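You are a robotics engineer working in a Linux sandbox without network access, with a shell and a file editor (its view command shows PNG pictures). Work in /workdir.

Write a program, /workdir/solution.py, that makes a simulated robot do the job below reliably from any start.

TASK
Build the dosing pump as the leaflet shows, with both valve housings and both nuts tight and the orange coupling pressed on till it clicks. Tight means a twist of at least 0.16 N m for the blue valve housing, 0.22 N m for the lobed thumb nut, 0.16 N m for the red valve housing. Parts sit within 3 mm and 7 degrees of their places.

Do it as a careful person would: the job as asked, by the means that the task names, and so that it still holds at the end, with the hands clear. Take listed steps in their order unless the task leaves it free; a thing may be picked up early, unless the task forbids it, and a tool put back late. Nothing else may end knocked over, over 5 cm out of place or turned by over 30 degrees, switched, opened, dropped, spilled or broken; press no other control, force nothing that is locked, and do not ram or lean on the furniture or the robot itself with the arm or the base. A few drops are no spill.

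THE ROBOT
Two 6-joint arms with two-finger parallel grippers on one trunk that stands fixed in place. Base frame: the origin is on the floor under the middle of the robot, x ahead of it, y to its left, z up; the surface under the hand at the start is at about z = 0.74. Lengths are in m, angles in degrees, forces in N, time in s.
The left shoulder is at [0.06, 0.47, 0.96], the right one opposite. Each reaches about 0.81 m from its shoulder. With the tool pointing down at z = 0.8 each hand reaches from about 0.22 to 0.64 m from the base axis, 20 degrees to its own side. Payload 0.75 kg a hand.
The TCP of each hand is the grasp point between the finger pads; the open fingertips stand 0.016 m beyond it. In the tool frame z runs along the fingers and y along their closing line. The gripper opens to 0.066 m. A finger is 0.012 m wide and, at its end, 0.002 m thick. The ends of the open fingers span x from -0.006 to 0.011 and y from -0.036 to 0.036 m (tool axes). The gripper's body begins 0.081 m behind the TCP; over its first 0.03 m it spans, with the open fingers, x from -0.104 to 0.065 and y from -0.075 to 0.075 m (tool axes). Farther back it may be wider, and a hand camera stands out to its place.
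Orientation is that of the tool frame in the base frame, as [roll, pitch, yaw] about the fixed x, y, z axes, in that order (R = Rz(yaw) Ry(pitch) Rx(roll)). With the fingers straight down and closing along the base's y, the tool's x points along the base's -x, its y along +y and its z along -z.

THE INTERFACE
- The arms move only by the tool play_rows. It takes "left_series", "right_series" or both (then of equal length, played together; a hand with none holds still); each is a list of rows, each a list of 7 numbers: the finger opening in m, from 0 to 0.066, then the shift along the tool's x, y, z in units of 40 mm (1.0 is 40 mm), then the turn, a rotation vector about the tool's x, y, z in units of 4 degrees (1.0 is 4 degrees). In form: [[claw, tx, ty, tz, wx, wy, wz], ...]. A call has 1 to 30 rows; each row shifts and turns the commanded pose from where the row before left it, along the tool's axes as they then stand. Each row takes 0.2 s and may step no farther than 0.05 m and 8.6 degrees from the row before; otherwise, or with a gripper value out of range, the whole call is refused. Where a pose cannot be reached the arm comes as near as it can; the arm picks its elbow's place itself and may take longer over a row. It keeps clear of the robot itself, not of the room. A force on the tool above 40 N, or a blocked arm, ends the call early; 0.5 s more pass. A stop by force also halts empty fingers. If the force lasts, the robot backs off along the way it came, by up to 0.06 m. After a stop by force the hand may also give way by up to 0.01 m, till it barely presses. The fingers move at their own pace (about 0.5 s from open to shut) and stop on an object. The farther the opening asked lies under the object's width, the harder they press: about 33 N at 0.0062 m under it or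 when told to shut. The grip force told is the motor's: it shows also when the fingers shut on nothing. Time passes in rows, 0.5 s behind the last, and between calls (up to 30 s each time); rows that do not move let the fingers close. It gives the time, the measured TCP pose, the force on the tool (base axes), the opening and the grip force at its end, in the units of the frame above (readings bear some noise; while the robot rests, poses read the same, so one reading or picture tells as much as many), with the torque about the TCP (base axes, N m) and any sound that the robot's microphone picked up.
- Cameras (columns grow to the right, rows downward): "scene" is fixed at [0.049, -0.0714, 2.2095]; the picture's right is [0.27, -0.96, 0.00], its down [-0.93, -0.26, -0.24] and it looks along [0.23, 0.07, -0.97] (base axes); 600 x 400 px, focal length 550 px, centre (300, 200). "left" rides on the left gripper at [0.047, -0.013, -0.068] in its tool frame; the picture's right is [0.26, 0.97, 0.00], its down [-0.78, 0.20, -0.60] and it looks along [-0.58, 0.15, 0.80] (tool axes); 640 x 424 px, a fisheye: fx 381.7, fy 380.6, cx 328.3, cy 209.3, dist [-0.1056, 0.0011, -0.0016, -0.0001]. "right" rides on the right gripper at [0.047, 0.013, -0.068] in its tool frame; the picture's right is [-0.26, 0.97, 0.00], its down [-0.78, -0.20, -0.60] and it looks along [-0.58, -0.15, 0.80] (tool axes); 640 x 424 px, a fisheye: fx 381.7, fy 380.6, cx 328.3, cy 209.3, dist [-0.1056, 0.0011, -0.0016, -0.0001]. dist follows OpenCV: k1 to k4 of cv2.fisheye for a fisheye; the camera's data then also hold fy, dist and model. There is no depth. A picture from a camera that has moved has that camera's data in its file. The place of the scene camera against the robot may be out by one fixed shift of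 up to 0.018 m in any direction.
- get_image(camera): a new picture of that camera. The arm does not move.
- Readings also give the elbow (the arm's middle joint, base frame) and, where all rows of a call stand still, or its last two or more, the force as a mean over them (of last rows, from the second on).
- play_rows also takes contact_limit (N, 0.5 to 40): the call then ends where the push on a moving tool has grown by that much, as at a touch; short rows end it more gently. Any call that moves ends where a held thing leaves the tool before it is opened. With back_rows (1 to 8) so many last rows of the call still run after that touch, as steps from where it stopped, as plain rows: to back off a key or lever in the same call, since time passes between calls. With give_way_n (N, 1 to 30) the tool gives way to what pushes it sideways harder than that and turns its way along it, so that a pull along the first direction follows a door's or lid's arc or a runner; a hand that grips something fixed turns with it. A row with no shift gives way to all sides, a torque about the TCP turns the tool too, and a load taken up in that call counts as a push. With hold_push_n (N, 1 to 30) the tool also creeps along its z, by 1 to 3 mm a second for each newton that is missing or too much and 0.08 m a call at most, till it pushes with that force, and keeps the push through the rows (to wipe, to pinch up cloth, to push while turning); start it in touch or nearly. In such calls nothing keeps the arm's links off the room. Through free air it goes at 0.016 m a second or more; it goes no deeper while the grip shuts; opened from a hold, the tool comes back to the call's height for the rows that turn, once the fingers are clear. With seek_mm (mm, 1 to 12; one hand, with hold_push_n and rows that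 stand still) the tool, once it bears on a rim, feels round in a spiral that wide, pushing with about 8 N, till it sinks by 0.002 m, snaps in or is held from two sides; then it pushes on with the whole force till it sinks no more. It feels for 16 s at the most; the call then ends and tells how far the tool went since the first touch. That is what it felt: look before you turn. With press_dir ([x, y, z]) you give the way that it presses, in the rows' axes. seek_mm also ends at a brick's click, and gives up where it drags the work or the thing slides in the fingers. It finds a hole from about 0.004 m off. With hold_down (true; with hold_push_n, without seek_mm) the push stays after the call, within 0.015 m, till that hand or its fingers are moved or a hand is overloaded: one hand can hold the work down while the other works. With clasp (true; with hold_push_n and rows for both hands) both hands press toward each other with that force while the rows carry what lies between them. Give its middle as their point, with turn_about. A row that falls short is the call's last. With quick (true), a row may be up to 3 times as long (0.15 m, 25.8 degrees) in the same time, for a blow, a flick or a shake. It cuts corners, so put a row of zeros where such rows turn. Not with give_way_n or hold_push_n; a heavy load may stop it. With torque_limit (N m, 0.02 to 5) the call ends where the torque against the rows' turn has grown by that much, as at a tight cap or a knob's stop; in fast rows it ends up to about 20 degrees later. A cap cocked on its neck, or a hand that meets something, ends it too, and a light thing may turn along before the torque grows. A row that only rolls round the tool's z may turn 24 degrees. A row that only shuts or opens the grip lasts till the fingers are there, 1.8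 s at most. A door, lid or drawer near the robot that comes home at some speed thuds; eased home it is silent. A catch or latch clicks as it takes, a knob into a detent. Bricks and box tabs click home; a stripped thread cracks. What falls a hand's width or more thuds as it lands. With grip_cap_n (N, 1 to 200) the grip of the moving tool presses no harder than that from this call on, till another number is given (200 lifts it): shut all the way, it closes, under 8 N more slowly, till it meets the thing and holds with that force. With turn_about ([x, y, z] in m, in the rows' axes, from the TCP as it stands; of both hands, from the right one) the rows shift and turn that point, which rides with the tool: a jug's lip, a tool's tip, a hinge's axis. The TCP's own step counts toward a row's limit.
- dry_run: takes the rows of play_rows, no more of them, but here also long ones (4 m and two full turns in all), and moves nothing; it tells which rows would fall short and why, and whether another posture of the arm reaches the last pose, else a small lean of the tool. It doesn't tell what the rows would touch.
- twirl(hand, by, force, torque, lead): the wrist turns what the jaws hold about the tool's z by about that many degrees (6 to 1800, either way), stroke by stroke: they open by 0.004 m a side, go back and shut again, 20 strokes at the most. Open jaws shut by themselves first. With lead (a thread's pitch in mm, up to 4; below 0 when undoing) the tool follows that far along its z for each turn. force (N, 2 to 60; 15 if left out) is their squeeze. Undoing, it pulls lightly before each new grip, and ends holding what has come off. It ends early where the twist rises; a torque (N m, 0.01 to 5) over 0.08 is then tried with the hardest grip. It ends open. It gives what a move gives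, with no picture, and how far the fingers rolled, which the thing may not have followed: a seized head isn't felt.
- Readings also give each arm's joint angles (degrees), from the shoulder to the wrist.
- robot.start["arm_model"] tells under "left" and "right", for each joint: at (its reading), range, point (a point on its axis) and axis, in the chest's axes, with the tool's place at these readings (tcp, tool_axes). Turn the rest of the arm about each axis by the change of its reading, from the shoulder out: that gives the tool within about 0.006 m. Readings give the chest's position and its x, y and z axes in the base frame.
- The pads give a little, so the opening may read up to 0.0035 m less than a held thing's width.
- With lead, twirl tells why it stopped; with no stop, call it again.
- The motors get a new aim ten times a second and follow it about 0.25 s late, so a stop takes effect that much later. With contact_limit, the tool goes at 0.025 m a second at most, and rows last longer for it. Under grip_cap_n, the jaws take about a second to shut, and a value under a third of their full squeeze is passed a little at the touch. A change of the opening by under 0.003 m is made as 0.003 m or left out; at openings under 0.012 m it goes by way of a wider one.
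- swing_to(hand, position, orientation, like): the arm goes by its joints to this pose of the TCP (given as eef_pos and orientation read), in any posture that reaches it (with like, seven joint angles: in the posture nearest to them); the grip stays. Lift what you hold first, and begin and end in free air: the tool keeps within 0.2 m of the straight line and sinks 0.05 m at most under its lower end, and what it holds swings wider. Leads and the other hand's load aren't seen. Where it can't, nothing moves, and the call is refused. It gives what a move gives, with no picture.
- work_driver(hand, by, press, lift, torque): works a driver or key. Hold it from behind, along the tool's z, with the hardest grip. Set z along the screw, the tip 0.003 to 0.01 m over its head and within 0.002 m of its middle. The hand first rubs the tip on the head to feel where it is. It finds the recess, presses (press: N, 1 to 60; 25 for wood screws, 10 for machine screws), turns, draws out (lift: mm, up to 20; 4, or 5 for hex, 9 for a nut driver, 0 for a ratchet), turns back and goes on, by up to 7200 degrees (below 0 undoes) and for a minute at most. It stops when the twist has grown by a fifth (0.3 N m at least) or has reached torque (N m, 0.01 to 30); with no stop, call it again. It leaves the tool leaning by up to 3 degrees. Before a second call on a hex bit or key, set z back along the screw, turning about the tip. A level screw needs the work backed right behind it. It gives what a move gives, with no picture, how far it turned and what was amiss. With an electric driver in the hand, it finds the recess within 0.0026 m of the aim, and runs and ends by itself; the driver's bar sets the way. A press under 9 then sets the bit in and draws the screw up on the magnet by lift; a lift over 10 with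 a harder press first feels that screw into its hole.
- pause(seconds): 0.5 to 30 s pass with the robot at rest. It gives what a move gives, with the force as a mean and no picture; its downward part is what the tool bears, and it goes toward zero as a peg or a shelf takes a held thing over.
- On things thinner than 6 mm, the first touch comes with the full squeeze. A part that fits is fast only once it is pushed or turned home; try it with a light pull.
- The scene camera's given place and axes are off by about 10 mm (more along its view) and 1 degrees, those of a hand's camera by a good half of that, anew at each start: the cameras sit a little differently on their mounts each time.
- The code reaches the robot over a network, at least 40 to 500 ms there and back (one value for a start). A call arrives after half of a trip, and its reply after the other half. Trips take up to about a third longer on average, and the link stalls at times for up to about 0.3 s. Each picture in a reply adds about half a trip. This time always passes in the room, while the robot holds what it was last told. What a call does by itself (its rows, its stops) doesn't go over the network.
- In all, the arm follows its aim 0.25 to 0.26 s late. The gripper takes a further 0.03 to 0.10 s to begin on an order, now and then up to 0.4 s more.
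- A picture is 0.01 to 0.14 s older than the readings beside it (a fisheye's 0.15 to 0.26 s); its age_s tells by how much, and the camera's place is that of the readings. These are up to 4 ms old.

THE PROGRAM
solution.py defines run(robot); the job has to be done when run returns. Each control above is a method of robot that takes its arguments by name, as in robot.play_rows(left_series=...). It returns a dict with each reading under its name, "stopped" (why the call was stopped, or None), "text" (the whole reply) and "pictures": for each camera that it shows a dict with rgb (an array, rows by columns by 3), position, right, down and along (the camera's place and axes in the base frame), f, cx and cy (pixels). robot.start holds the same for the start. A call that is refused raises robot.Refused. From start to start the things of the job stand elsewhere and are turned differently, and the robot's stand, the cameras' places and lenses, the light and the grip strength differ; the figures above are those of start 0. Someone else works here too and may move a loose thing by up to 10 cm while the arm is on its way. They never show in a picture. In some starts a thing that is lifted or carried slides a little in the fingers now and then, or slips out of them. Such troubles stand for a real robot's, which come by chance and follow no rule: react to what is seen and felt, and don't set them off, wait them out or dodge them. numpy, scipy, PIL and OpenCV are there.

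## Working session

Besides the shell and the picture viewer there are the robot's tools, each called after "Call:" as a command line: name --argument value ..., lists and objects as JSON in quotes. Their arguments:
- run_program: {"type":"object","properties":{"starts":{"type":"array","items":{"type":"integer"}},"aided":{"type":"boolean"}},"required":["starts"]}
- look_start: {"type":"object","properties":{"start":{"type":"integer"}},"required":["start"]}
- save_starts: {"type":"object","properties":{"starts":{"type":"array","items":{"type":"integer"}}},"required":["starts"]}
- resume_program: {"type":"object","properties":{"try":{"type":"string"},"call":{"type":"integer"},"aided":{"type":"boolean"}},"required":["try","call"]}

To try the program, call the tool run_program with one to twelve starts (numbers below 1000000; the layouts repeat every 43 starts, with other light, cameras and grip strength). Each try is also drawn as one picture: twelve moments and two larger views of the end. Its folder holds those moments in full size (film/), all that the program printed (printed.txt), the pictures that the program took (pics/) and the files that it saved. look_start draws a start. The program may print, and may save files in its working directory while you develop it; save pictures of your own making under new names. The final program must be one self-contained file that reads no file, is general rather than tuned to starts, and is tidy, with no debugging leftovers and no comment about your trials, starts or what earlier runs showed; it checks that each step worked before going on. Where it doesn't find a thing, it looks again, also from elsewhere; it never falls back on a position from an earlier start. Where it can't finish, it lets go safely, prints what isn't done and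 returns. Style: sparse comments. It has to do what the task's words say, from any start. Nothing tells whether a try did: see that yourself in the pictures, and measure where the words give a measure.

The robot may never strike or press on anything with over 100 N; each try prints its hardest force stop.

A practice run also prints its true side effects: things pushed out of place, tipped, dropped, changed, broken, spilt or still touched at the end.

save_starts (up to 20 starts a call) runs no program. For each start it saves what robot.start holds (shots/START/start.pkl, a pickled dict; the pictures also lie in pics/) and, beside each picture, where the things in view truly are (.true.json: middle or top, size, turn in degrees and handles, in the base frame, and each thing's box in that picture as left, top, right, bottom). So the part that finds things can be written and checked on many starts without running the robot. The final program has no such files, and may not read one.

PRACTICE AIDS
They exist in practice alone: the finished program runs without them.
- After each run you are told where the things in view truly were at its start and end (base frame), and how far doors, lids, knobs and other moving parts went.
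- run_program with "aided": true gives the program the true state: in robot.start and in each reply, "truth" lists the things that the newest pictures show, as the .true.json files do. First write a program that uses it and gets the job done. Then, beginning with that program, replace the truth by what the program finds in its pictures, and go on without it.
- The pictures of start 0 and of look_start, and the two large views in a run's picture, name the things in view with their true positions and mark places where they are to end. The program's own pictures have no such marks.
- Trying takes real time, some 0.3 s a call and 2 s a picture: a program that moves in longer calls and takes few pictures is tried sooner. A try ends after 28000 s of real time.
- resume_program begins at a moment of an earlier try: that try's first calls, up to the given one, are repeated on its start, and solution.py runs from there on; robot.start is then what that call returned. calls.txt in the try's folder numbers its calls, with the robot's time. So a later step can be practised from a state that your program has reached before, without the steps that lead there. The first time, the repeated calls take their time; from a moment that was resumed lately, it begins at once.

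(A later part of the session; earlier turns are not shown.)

```bash
cd /workdir; ls; wc -l src/* dev/*; cat src/a_geometry.py src/b_shapes.py
```

```text
dev
pics
runs
shots
solution.py
src
start0
   102 src/a_geometry.py
   138 src/b_shapes.py
   192 src/c_vision.py
   257 src/d_arm.py
   212 src/e_find.py
   126 src/f_room.py
   139 src/g_plan.py
   345 src/h_job.py
    47 dev/ba0.py
    34 dev/ba1.py
    34 dev/ba2.py
    27 dev/ba3.py
    59 dev/base.py
     3 dev/build.sh
    16 dev/col.py
    22 dev/exp1.py
    15 dev/exp2.py
    32 dev/exp3.py
    32 dev/exp4.py
    69 dev/exp5.py
    33 dev/exp6.py
    28 dev/fake.py
    53 dev/fit0.py
    28 dev/geo.py
     2 dev/lg.sh
     3 dev/m.py
    14 dev/mont.py
    12 dev/offline.py
    15 dev/plot.py
  1511 dev/sol.py
    50 dev/t_dims.py
    22 dev/t_find.py
    35 dev/t_prof.py
    38 dev/t_shape.py
    12 dev/t_side.py
    35 dev/wrap.py
  3792 total
"""Builds the dosing pump. Lengths are in mm and angles in radians, except in the robot's calls."""
import cv2
import numpy as np
from scipy import ndimage
from scipy.optimize import linear_sum_assignment
from scipy.spatial.transform import Rotation

TABLE = 740.0
DEG = np.pi / 180
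UP = np.array([0.0, 0.0, 1.0])


class Trouble(Exception):
    """A step that did not work out."""


# ---------------------------------------------------------------- geometry

def frame(p=(0, 0, 0), R=np.eye(3)):
    T = np.eye(4)
    T[:3, :3], T[:3, 3] = R, p
    return T


def inv(T):
    return frame(-T[:3, :3].T @ T[:3, 3], T[:3, :3].T)


def apply(T, P):
    return np.asarray(P) @ T[:3, :3].T + T[:3, 3]


def rot_z(a):
    c, s = np.cos(a), np.sin(a)
    return np.array([[c, -s, 0], [s, c, 0], [0, 0, 1]])


def rot_y(a):
    c, s = np.cos(a), np.sin(a)
    return np.array([[c, 0, s], [0, 1, 0], [-s, 0, c]])


def rot(v):
    return cv2.Rodrigues(np.array(v, float))[0]


def rotvec(R):
    return Rotation.from_matrix(R).as_rotvec()


def nudged(T, x):
    """T shifted by x[:3] and turned by x[3:] about its own origin, both in the outer axes."""
    return frame(T[:3, 3] + x[:3], rot(x[3:]) @ T[:3, :3])


def shifted(T, d):
    return frame(T[:3, 3] + d, T[:3, :3])


def swung(T, centre, angle):
    """T turned about the upright through centre."""
    return frame(centre, rot_z(angle)) @ frame(-centre) @ T


def gap(A, B):
    """The nudge that takes A to B."""
    return np.r_[B[:3, 3] - A[:3, 3], rotvec(B[:3, :3] @ A[:3, :3].T)]


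def length(v):
    return np.linalg.norm(v, axis=-1)


def unit(v):
    return v / (length(v)[..., None] + 1e-12)


def cross(a, b):
    return a[..., [1, 2, 0]] * b[..., [2, 0, 1]] - a[..., [2, 0, 1]] * b[..., [1, 2, 0]]


def wrap(a):
    return (a + np.pi) % (2 * np.pi) - np.pi


def lean(T):
    return np.arccos(np.clip(T[2, 2], -1, 1))


def heading(v):
    return np.arctan2(v[1], v[0])


def pointing(azimuth, tilt):
    """Tool axes: fingers down, tilted toward the azimuth, closing level, the camera behind."""
    return rot_z(azimuth) @ rot_y(np.pi - tilt)


def spread(shift, turn):
    return np.r_[np.ones(3) * shift, np.ones(3) * turn * DEG]


# ---------------------------------------------------------------- shapes

def ring(r, y=0.0, lobes=0.0, n=40):
    a = np.arange(n) * 2 * np.pi / n
    r = r + lobes * np.cos(5 * a)
    return np.c_[r * np.cos(a), y + r * np.sin(a)]


def oblong(x, y):
    return np.array([[x, y], [-x, y], [-x, -y], [x, -y]], float)


def at_height(poly, z):
    return np.c_[poly, np.full(len(poly), float(z))]


class Prism:
    def __init__(self, poly, z0, z1, bevel=0.3):
        self.poly, self.z0, self.z1, self.bevel = poly, z0, z1, bevel
        along = unit(np.roll(poly, -1, 0) - poly)
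        self.normal = np.c_[along[:, 1], -along[:, 0]]
        self.offset = (self.normal * poly).sum(1)
        self.outward = unit(self.normal + np.roll(self.normal, 1, 0))
        self.corners = np.vstack([at_height(poly, z0), at_height(poly, z1)])

    def edges(self, eye):
        front = self.normal @ eye[:2] > self.offset
        out = []
        for z, bevel, whole in ((self.z0 + 0.3, 0.3, eye[2] < self.z0), (self.z1 - self.bevel, self.bevel, eye[2] > self.z1)):
            p = at_height(self.poly - bevel * self.outward, z)
            out.append(np.stack([p, np.roll(p, -1, 0)], 1)[front | whole])
        if self.z1 - self.z0 < 4.5:
            return out[1:]
        limb = self.poly[front != np.roll(front, 1)]
        return out + [np.stack([at_height(limb, self.z0 + 1), at_height(limb, self.z1 - 1)], 1)]

    def hides(self, eye, P, margin):
        normal = np.vstack([at_height(self.normal, 0), UP, -UP])
        room = np.r_[self.offset, self.z1, -self.z0] + margin - P @ normal.T
        rate = (eye - P) @ normal.T
        t = room / np.where(abs(rate) < 1e-9, 1e-9, rate)
        return np.where(rate < 0, t, 0).max(1).clip(0) < np.where(rate >= 0, t, 1).min(1).clip(None, 1)


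class Shape:
    """Upright prisms, with the rims of holes and other marks as closed lines."""

    def __init__(self, prisms, marks=(), ball=0.0):
        self.prisms, self.marks, self.ball = prisms, list(marks), ball
        self.corners = np.vstack([p.corners for p in prisms])
        self.height = self.corners[:, 2].max()
        self.radius = length(self.corners[:, :2]).max()
        self.area = cv2.contourArea(cv2.convexHull(np.float32(self.corners @ rot_y(0.5)[:2].T)))

    def edges(self, eye):
        if self.ball:
            d = eye - self.ball * UP
            rim = at_height(ring(self.ball), 0) @ (rot_z(heading(d)) @ rot_y(np.arccos(unit(d)[2]))).T
            rim += self.ball * UP
            return np.stack([rim, np.roll(rim, -1, 0)], 1)
        out = [e for p in self.prisms for e in p.edges(eye)]
        return np.vstack(out + [np.stack([m, np.roll(m, -1, 0)], 1) for m in self.marks])

    def hides(self, eye, P, margin):
        return np.any([p.hides(eye, P, margin) for p in self.prisms], 0)

    def outline(self, eye, step):
        """Points and directions along the edges that show from the eye."""
        P, along = sample(self.edges(eye), step)
        if self.ball:
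            return P, along
        seen = ~self.hides(eye, P + 1.5 * unit(eye - P), -0.3)
        return P[seen], along[seen]


def sample(edges, step):
    d = edges[:, 1] - edges[:, 0]
    size = length(d)
    end = np.cumsum(size)
    s = np.arange(step / 2, end[-1], step)
    i = np.searchsorted(end, s)
    return edges[i, 1] - d[i] * ((end[i] - s) / size[i])[:, None], unit(d[i])


def turned(*steps, bore=0.0):
    """A round shape from its steps (radius, bottom, top, bevel)."""
    prisms = [Prism(ring(r), *rest) for r, *rest in steps]
    return Shape(prisms, [at_height(ring(bore), prisms[-1].z1)] if bore else [])


def label(y):
    return np.array([[-30.1, y + s * 18.3, z] for s, z in ((1, 5.3), (1, 24), (-1, 24), (-1, 5.3))])


PORT_Y, ROD_Y, DECK, PORT_TOP, BOSS_TOP, ROD_TOP = 102.4, 48.1, 27.0, 40.3, 42.0, 149.3

SHAPES = {
    'base': Shape([Prism(oblong(30, 128.3), 3.5, DECK), Prism(ring(16.7), DECK, BOSS_TOP, 1)]
                  + [Prism(ring(15.8, s * PORT_Y), DECK, PORT_TOP, 1) for s in (1, -1)]
                  + [Prism(ring(3.8, s * ROD_Y, n=16), DECK, ROD_TOP, 1) for s in (1, -1)],
                  [at_height(ring(5.5), BOSS_TOP), label(104.8), label(-104.8)]),
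    'seat': turned((12.2, 0, 16.2), (8.6, 15.8, 20.4)),
    'ball': Shape([Prism(ring(5), 0, 16), Prism(ring(7.7), 4, 12)], ball=7.9),
    'cage': turned((12.1, 0, 23.3), bore=4.2),
    'blue': turned((20.9, 0, 44.7), (17.6, 47, 50.4)),
    'red': turned((20.9, 0, 44.7), (17.6, 47, 50.4), (5, 50.4, 68)),
    'seal': turned((22.5, 0, 7.5, 0.4), bore=17.2),
    'barrel': turned((21.5, 0, 74.5), bore=17.7),
    'piston': turned((16.7, 0, 19), (5.8, 19, 119.5), (4.2, 119.5, 131)),
    'gland': turned((16.5, 0, 7.7), (21.8, 7.7, 15.7), (11.8, 15.7, 34.2), bore=6.2),
    'yoke': Shape([Prism(oblong(21.2, 64.2), 0, 10)],
                  [at_height(ring(r, y), 10) for r, y in ((12.4, 0), (4.5, ROD_Y), (4.5, -ROD_Y))]),
    'spacer': turned((10.1, 0, 11.3), bore=4.6),
    'nut': Shape([Prism(ring(8.6), 0, 12.5), Prism(ring(15.3, lobes=1.4), 12.5, 24, 0.5)]),
    'sleeve': turned((11, 0, 22.2), bore=6.4),
    'coupling': turned((11, 0, 12), (6.9, 12, 18.2), (11, 18.2, 26.3, 1)),
}

# A finger in tool axes, with y counted outward from its tip: two convex pieces, and its sharp edges.
FINGER = [np.array([[x, y, z] for z, xs, ys in piece for x in xs for y in ys], float) for piece in (
    ((16, (-1, 10), (0, 1.5)), (-42, (-26, 21), (3, 21))),
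    ((-42, (-26, 21), (3, 21)), (-50, (-31, 27), (3.5, 23)), (-62, (-33, 27), (4, 25)), (-80, (-26, 20), (5, 25))))]
FINGER_EDGES = np.array([[[-1, 0, 16], [-17, 2.2, -20]], [[10, 1.5, 16], [17, 14, -20]], [[-1, 0, 16], [10, 0, 16]]], float)


def on_finger(P, side, opening):
    return (P + [0, opening / 2, 0]) * [1, side, 1]


class Body:
    def __init__(self, kind, pose):
        self.kind, self.pose, self.shape = kind, pose, SHAPES[kind]

    @property
    def middle(self):
        return apply(self.pose, self.shape.height / 2 * UP)
```

```bash
cd /workdir; cat src/c_vision.py src/d_arm.py
```

```text
# ---------------------------------------------------------------- pictures

def against_mat(rgb):
    """Log redness, blueness and brightness, each relative to the green mat near by."""
    log = np.log(cv2.GaussianBlur(rgb.astype(np.float32), (0, 0), 0.8) + 8)
    full = np.dstack([log[..., 0] - log[..., 1], log[..., 2] - log[..., 1], log[..., 1]])
    small = full[::4, ::4]
    u, v, w = small.transpose(2, 0, 1)
    green = (u < -0.1) & (u > -0.6) & (v < 0.12) & (v > -0.4) & (w > 3.9) & (u + v < -0.2)
    if green.sum() < 50:
        return full - np.float32([-0.3, -0.07, 5.1])
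    usual = np.median(small[green], 0)
    mat = cv2.erode(np.float32(green & (length(small[..., :2] - usual[:2]) < 0.07)), np.ones((3, 3)))[..., None]
    both = np.dstack([small * mat, mat])
    near, far = cv2.GaussianBlur(both, (0, 0), 5), cv2.GaussianBlur(both, (0, 0), 18)
    wide = (far[..., :3] + 1e-3 * usual) / (far[..., 3:] + 1e-3)
    local = (near[..., :3] + 0.02 * wide) / (near[..., 3:] + 0.02)
    return full - cv2.resize(np.float32(local), rgb.shape[1::-1])


def colours(rgb):
    u, v, w = against_mat(rgb).transpose(2, 0, 1)
    warm, dark = (u > 0.15) & (v < -0.2), (w < -0.85) & (abs(u - 0.2) < 0.3) & (abs(v - 0.15) < 0.3)
    return {'mat': (np.hypot(u, v) < 0.075) & (w > -0.85),
            'red': (u > 0.7) & (v > -0.3),
            'orange': warm & (u > 0.65) & (v < -0.3),
            'yellow': warm & (u <= 0.65),
            'blue': (v > 0.36) & (u < 0.08),
            'teal': (u < -0.2) & (abs(v) < 0.2),
            'dark': dark,
            'pale': (u > 0.065) & (u < 0.5) & (v > -0.15) & (v < 0.33) & ~dark}


class View:
    """A hand camera's picture with the readings that go with it."""

    def __init__(self, arm, picture):
        self.arm, self.joints, self.opening = arm, arm.joints, arm.opening
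        self.read = camera_frame(picture) @ inv(arm.mount)
        self.f = np.array([picture['f'], picture['fy']])
        self.centre = np.array([picture['cx'], picture['cy']])
        self.dist = np.r_[np.asarray(picture['dist'])[::-1], 1]
        self.rgb = picture['rgb']
        self.size = np.array(self.rgb.shape[1::-1])
        soft = cv2.GaussianBlur(self.rgb.astype(np.float32), (0, 0), 0.6)
        self.image = soft @ np.float32([[1 / 3, 1.8, 0], [1 / 3, -1.8, -1.8], [1 / 3, 0, 1.8]])
        self.colour = colours(self.rgb)
        self.settle()

    def locate(self):
        self.tool = self.arm.true_pose(self.read, self.joints)
        self.pose = self.tool @ self.arm.camera()
        self.eye = self.pose[:3, 3]

    def settle(self):
        """Takes over the arm's present calibration."""
        self.locate()
        hidden = np.zeros(self.rgb.shape[:2], np.uint8)
        for side in (1, -1):
            for piece in FINGER:
                self.paint(hidden, apply(self.tool, on_finger(piece, side, self.opening)), bent=True)
        grow = 7 if self.arm.calibrated else 41
        self.hidden = cv2.dilate(hidden, np.ones((grow, grow), np.uint8)) > 0
        self.hidden |= ~self.within(np.mgrid[:self.size[0], :self.size[1]].T, 2)

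    def project(self, P):
        Q = (P - self.eye) @ self.pose[:3, :3]
        r = length(Q[..., :2]) + 1e-9
        angle = np.minimum(np.arctan2(r, Q[..., 2]), 1.45)
        return Q[..., :2] * (angle * np.polyval(self.dist, angle ** 2) / r)[..., None] * self.f + self.centre

    def ground(self, uv, z):
        m = (np.asarray(uv, float) - self.centre) / self.f
        angle = bent = length(m) + 1e-9
        for _ in range(8):
            angle = bent / np.polyval(self.dist, angle ** 2)
        ray = np.concatenate([m * (np.sin(angle) / bent)[..., None], np.cos(angle)[..., None]], -1)
        ray = ray @ self.pose[:3, :3].T
        return self.eye + ray * ((z - self.eye[2]) / np.minimum(ray[..., 2], -0.05))[..., None]

    def paint(self, mask, P, origin=(0, 0), bent=False):
        if bent:
            P = (P[:, None, None] + (P[:, None] - P[:, None, None]) * np.linspace(0, 0.5, 3)[:, None]).reshape(-1, 3)
        cv2.fillConvexPoly(mask, cv2.convexHull(np.int32((self.project(P) - origin) * 8)), 1, shift=3)

    def pick(self, mask, uv):
        i = np.clip(np.round(uv).astype(int), 0, self.size - 1)
        return mask[i[..., 1], i[..., 0]]

    def within(self, uv, border=5):
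        return ((uv > border) & (uv < self.size - border)).all(-1) & (length((uv - self.centre) / self.f) < 0.88)

    def scale(self, p):
        """Millimetres per pixel at a point."""
        return length(p - self.eye) / self.f[0]

    def shows(self, P, others=()):
        uv = self.project(P)
        seen = self.within(uv) & ~self.pick(self.hidden, uv)
        for body in others:
            to = body.middle - self.eye
            near = length(cross(unit(P - self.eye), to)) < np.hypot(body.shape.radius, body.shape.height / 2) + 2
            near &= seen
            if near.any():
                back = inv(body.pose)
                eye, Q = apply(back, self.eye), apply(back, P[near])
                seen[near] = ~body.shape.hides(eye, Q + 2.5 * unit(eye - Q), 0.7)
        return seen

    def seek_edges(self, P, along, reach):
        """For each point, the normal of its line in the picture, the nearest edge on it and its strength."""
        uv = self.project(P)
        tangent = unit(self.project(P + 0.1 * along) - uv)
        normal = tangent[:, ::-1] * [1, -1]
        t = np.arange(-reach - 1.5, reach + 1.51, 0.5)
        profile = 0
        for aside in (-0.8, 0, 0.8):
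            p = np.float32((uv + aside * tangent)[:, None] + t[:, None] * normal[:, None])
            profile = profile + cv2.remap(self.image, p[..., 0], p[..., 1], cv2.INTER_LINEAR) / 3
        slope, t = length(profile[:, 4:] - profile[:, :-4]), t[3:-3]
        peak = (slope[:, 1:-1] >= slope[:, :-2]) & (slope[:, 1:-1] > slope[:, 2:])
        worth = np.sqrt(slope[:, 1:-1]) * peak * np.exp(-0.7 * (t / reach) ** 2)
        i, j = np.arange(len(P)), worth.argmax(1)
        a, b, c = slope[i, j], slope[i, j + 1], slope[i, j + 2]
        off = t[j] + np.clip(0.25 * (a - c) / np.minimum(a - 2 * b + c, -1e-6), -0.5, 0.5)
        return normal, uv + off[:, None] * normal, b * peak[i, j]


def camera_frame(picture):
    u, _, v = np.linalg.svd(np.array([picture['right'], picture['down'], picture['along']]).T)
    return frame(np.array(picture['position']) * 1000, u @ v)


class Sight:
    """The edges of one thing as found in one picture."""

    def __init__(self, view, pose, P, along, reach):
        self.view, self.expected = view, len(P)
        self.P, self.normal, self.found = P, P[:, :2], P[:, :2]
        if len(P):
            normal, found, strength = view.seek_edges(apply(pose, P), along @ pose[:3, :3].T, reach)
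            good = strength > 7
            self.P, self.normal, self.found = P[good], normal[good], found[good]
        self.weight = np.ones(len(self.P))

    @classmethod
    def of(cls, view, body, reach, others=()):
        P, along = body.shape.outline(apply(inv(body.pose), view.eye), 3 * view.scale(body.middle))
        seen = view.shows(apply(body.pose, P), [b for b in others if b is not body])
        sight = cls(view, body.pose, P[seen], along[seen], reach)
        sight.share = seen.mean() if len(P) else 0.0
        return sight

    def miss(self, pose):
        return ((self.view.project(apply(pose, self.P)) - self.found) * self.normal).sum(1)

    def reweigh(self, pose, width):
        self.weight = 1 / (1 + (self.miss(pose) / width) ** 2) ** 2

    def support(self, pose):
        return (abs(self.miss(pose)) < 1.0).sum() / max(self.expected, 1)

    def equations(self, pose):
        """Normal equations for a nudge of the thing."""
        P = apply(pose, self.P)
        uv = self.view.project(P + 0.05 * np.vstack([np.zeros(3), np.eye(3)])[:, None])
        slope = ((uv[1:] - uv[0]) * self.normal).sum(-1).T / 0.05
        J = np.hstack([slope, cross(P - pose[:3, 3], slope)])
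        weighted = J.T * self.weight
        return weighted @ J, -weighted @ ((uv[0] - self.found) * self.normal).sum(1)


def fit(views, body, doubt, others=(), reaches=(6, 3, 2), hinge=None):
    """Moves the body onto its edges; doubt says how far it may be off along and about the hinge's axes."""
    start, A = body.pose, np.eye(6)
    if hinge is not None:
        A[:3, 3:] = cross(np.eye(3), hinge[:3, 3] - start[:3, 3]).T
        A = np.kron(np.eye(2), hinge[:3, :3].T) @ A
    prior = A.T @ np.diag(1 / doubt ** 2) @ A
    for reach in reaches:
        sights = [Sight.of(view, body, reach, others) for view in views]
        for width in (reach, reach / 2, reach / 2.5):
            H, b = prior.copy(), prior @ gap(body.pose, start)
            for sight in sights:
                sight.reweigh(body.pose, width)
                dH, db = sight.equations(body.pose)
                trust = 1 / (1 + len(sight.P) / 60)
                H, b = H + trust * dH, b + trust * db
            body.pose = nudged(body.pose, np.linalg.solve(H, b))
    return sights


# ---------------------------------------------------------------- arms

UPPER_ARM, FOREARM, HAND = np.array([59.55, 0, 300.0]), 300.0, 200.0
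JOINT_LOW = np.array([-170, -95, 20, -150, 12, -168]) * DEG
JOINT_HIGH = np.array([170, 67.5, 165, 150, 122, 168]) * DEG
FRICTION = np.array([0.12, 1.0, 0.4, 0.1, 0.2, 0.15]) * DEG
STIR = np.array([0.05, 0.1, 0.13, 0.2, 0.15, 0.2]) * DEG
# How far the camera's mount, the joints' zeros and the arm's foot may be off.
ARM_DOUBT = np.r_[spread(7, 0.5), np.array([0.6, 0.6, 0.6, 1.5, 1.5, 3]) * DEG, spread(5, 0.5)]
OPEN = 66.0


class Arm:
    def __init__(self, robot, name):
        self.robot, self.name = robot, name
        self.side = 1 if name == 'left' else -1
        start = robot.start
        self.shoulder = (np.array(start['arm_model'][name]['point'][1]) + start['chest position']) * 1000
        self.error, self.calibrated, self.mount = np.zeros(18), False, None
        self.lag, self.trace = np.zeros(6), []
        self.asked, self.held, self.grasp = OPEN, None, None
        self.note(start)

    def note(self, reply):
        self.reply = reply
        axes = Rotation.from_euler('xyz', reply[self.name + '_orientation'], degrees=True).as_matrix()
        self.read = frame(np.array(reply[self.name + '_eef_pos']) * 1000, axes)
        signs = np.array([-self.side, 1, 1, -self.side, 1, -self.side])
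        self.joints = np.array(reply[self.name + '_joint angles'])[[0, 1, 3, 4, 5, 6]] * signs * DEG
        fine = self.motor_joints(self.read)
        if fine is not None and abs(fine - self.joints).max() < 0.3 * DEG:
            self.joints = fine
        self.opening = reply[self.name + '_grip_width'] * 1000
        self.force, self.moment = np.array(reply[self.name + '_wrist_force']), np.array(reply[self.name + '_moment'])
        return reply

    @property
    def pose(self):
        return self.true_pose(self.read, self.joints)

    @property
    def azimuth(self):
        return wrap(heading(self.pose[:, 1]) - np.pi / 2)

    @property
    def tilt(self):
        return np.pi - lean(self.pose)

    # Kinematics: motor_ is what the readings say, true_ has the calibration applied.

    def chain(self, q):
        turret = rot_z(q[0])
        forearm = turret @ rot_y(q[1] + q[2])
        rolled = forearm @ rot_z(q[3])
        tool = rolled @ rot_y(q[4]) @ rot_z(q[5])
        elbow = self.shoulder + turret @ rot_y(q[1]) @ UPPER_ARM
        wrist = elbow + FOREARM * forearm[:, 2]
        points = np.array([self.shoulder, self.shoulder, elbow, wrist, wrist, wrist])
        axes = np.array([UP, turret[:, 1], turret[:, 1], forearm[:, 2], rolled[:, 1], tool[:, 2]])
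        return frame(wrist + HAND * tool[:, 2], tool), points, axes

    def motor_pose(self, q):
        return self.chain(q)[0]

    def motor_joints(self, T):
        w = T[:3, 3] - HAND * T[:3, 2] - self.shoulder
        upper, kink = length(UPPER_ARM), np.arctan2(UPPER_ARM[0], UPPER_ARM[2])
        c = (w @ w - upper ** 2 - FOREARM ** 2) / (2 * upper * FOREARM)
        if abs(c) > 1:
            return None
        bend = np.arccos(c)
        lift = np.arctan2(length(w[:2]), w[2]) - np.arctan2(FOREARM * np.sin(bend), upper + FOREARM * c)
        M = (rot_z(heading(w)) @ rot_y(lift + bend)).T @ T[:3, :3]
        return np.array([heading(w), lift - kink, bend + kink, heading(M[:, 2]), lean(M), np.arctan2(M[2, 1], -M[2, 0])])

    def jacobian(self, q, point):
        _, points, axes = self.chain(q)
        return np.hstack([cross(axes, point - points), axes]).T

    def foot(self):
        return nudged(frame(self.shoulder), self.error[12:]) @ frame(-self.shoulder)

    def camera(self):
        return nudged(self.mount, self.error[:6])

    def true_at(self, q):
        return self.foot() @ self.motor_pose(q + self.error[6:12])

    def true_pose(self, read, q):
        return self.true_at(q) @ inv(self.motor_pose(q)) @ read

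    def camera_slopes(self, view):
        """How the camera of this view moves with each of the errors."""
        error, slopes = self.error, []
        for step in np.eye(18) * 1e-4:
            self.error = error + step
            slopes.append(gap(view.pose, self.true_pose(view.read, view.joints) @ self.camera()) / 1e-4)
        self.error = error
        return np.array(slopes).T

    def solve(self, T):
        """The joint readings at which the tool truly is at T, or None."""
        q = self.motor_joints(inv(self.foot()) @ T)
        if q is None:
            return None
        q = q - self.error[6:12]
        return q if (q > JOINT_LOW).all() and (q < JOINT_HIGH).all() else None

    # Motion. A joint moves only once its command leads it by its friction; lag is that lead.

    def band(self, q):
        reach = length((self.motor_pose(q)[:3, 3] - self.shoulder)[:2])
        return FRICTION * np.r_[1, np.clip(0.25 + reach / 620, 0.6, 1.25), 1, 1, 1, 1]

    def series(self, poses):
        steps = [inv(A) @ B for A, B in zip(poses, poses[1:])]
        return {self.name + '_series': [
            [self.asked / 1000, *(s[:3, 3] / 40).tolist(), *(rotvec(s[:3, :3]) / DEG / 4).tolist()] for s in steps]}

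    def rows(self, poses, **options):
        for i in range(0, len(poses) - 1, 30):
            self.note(self.robot.play_rows(**self.series(poses[i:i + 31]), **options))
            if self.reply['stopped'] or 'out of reach' in self.reply['text']:
                return False
        return True

    def allows(self, path):
        """Whether the robot would follow these joint readings without meeting itself."""
        path = np.array([self.joints, *path])
        along = np.r_[0, np.cumsum(abs(np.diff(path, axis=0)).max(1) + 1e-6)]
        poses = [self.motor_pose(np.array([np.interp(s, along, q) for q in path.T])) for s in np.linspace(0, along[-1], 31)]
        try:
            return 'fall short' not in self.robot.dry_run(**self.series(poses))['text']
        except self.robot.Refused:
            return False

    def command(self, aims, speed=40.0, rest=0, **options):
        """Takes the command through these joint angles, speed mm a row at the most."""
        last = self.joints + self.lag
        poses = [self.motor_pose(last)]
        for aim in aims:
            count = 1
            while True:
                part = [self.motor_pose(q) for q in np.linspace(last, aim, count + 1)]
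                steps = np.array([gap(A, B) for A, B in zip(part, part[1:])])
                excess = max(length(steps[:, :3]).max() / speed, length(steps[:, 3:]).max() / (8.4 * DEG))
                if excess <= 1:
                    break
                count = int(count * excess) + 1
            poses += part[1:]
            last = aim
        done = self.rows(poses + poses[-1:] * rest, **options)
        self.lag = (last - self.joints) * done
        return done

    def settle_lag(self, before):
        """A joint that has moved since then is led by just its friction."""
        moved, band = self.joints - before, self.band(self.joints)
        self.lag = np.where(abs(moved) > STIR, np.sign(moved) * band, np.clip(self.lag, -1.3 * band, 1.3 * band))

    def drive(self, path, free=True, **options):
        """Runs through these joint readings."""
        aims, lag, last = [], self.lag, self.joints
        for q in path:
            lag = np.where(abs(q - last) > 0.1 * DEG, np.sign(q - last) * self.band(q), lag)
            aims.append(q + lag)
            last = q
        done = self.command(aims, **options)
        if done and free:
            self.lag = lag
        return done

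    def step(self, miss, point, sink=0.0):
        """One small move: down by sink with the whole arm, and by miss mostly with the wrist."""
        J = self.jacobian(self.joints, point)
        care = np.r_[1, 1, 0.5, np.ones(3) * 0.5 / DEG]
        effort = np.array([0.7, 4, 3, 0.2, 0.2, 0.1]) / DEG / (1 + abs(sink))
        A = J * care[:, None]
        move = np.linalg.solve(A.T @ A + np.diag(effort ** 2), A.T @ (miss * care))
        fall = np.linalg.solve(A.T @ A + np.eye(6) * (0.03 / DEG) ** 2, A[2] * care[2] * -sink)
        slack = np.where(fall * self.lag < 0, -self.lag * np.minimum(abs(fall) / (0.1 * DEG), 1), 0)
        before = self.joints
        done = self.command([self.joints + self.lag + move + fall + slack], speed=12)
        self.settle_lag(before)
        return done

    def approach(self, goal, point=(0, 0, 0), within=0.5, tries=14):
        """Comes down onto the goal in shrinking steps, minding most the point given in the tool's axes."""
        lowest, pushed = np.inf, 0.0
        for attempt in range(tries + 1):
            here = self.pose
            miss = np.r_[apply(goal, point) - apply(here, point), gap(here, goal)[3:]]
            aside, above, bound = length(miss[:2]), -miss[2], within * (1 + attempt / tries)
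            self.trace.append(np.r_[miss[:3], miss[3:] / DEG].round(1))
            if aside < bound and -2 < above < 0.4 + bound and length(miss[3:]) < 2 * DEG:
                return True
            if above < lowest - 0.5:
                lowest, pushed = above, 0.0
            sink = min(0.6 * above + 0.3, 30) if above > 0.7 else 0.0 if above > -2 else above
            if aside > 1.5 * bound:
                sink = min(sink, max(above - 3, 0) * 0.7)
            if attempt == tries or aside > 40 or pushed > 9:
                return False
            pushed += max(sink, 0)
            if not self.step(0.75 * miss * [1, 1, 0, 1, 1, 1], apply(here, point), sink):
                return False

    def rise(self, height):
        top = shifted(self.pose, height * UP)
        for _ in range(10):
            miss = gap(self.pose, top)
            if miss[2] < 4 or not self.step(0.6 * miss * [1, 1, 0, 1, 1, 1], self.pose[:3, 3], -min(miss[2], 35)):
                return

    def swing(self, centre, angle, **options):
        """Turns the tool about the upright through centre."""
        path = [self.solve(swung(self.pose, centre, a)) for a in np.linspace(0, angle, int(abs(angle) / (8 * DEG)) + 2)[1:]]
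        if any(q is None for q in path):
            raise Trouble('a turn is out of reach')
        return self.drive(path, free=self.asked > 0, **options)

    def down(self):
        return (self.pose[:3, :3].T @ -UP).tolist()

    def press(self, force, rows=3, **options):
        """Lets the robot push straight down by feel."""
        before = self.joints
        self.rows([np.eye(4)] * (rows + 1), hold_push_n=force, press_dir=self.down(), **options)
        self.settle_lag(before)
        if 'now the measured one' in self.reply['text']:
            self.lag = np.zeros(6)

    def grip(self, opening, rows=1, **options):
        self.asked = float(np.clip(opening, 0, OPEN))
        before = self.joints
        self.rows([np.eye(4)] * (rows + 1), **options)
        self.lag = self.lag + before - self.joints

    def look(self):
        picture = self.robot.get_image(camera=self.name)['pictures'][self.name]
        if self.mount is None:
            self.mount = inv(self.read) @ camera_frame(picture)
        return View(self, picture)

    def home(self):
        return np.array([self.side * 15, -18, 112, 0, 86, 0]) * DEG

    def survey_poses(self):
        """Views over this arm's half of the bench, with the wrist turned many ways."""
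        for x, y, z, azimuth, tilt, roll in (
                (250, 520, 975, 20, -12, 0), (430, 520, 975, -35, 0, 15), (500, 330, 975, 10, 12, -15),
                (450, 170, 975, -25, 15, 12), (390, 60, 965, -60, 5, -10), (270, 90, 975, 5, -12, 0),
                (300, 190, 975, -100, -5, 15), (330, 330, 975, -70, -15, -15), (400, 230, 965, 55, -5, 10)):
            axes = pointing(self.side * azimuth * DEG, tilt * DEG) @ rot([self.side * roll * DEG, 0, 0])
            yield frame((x, self.side * y, z), axes)
```

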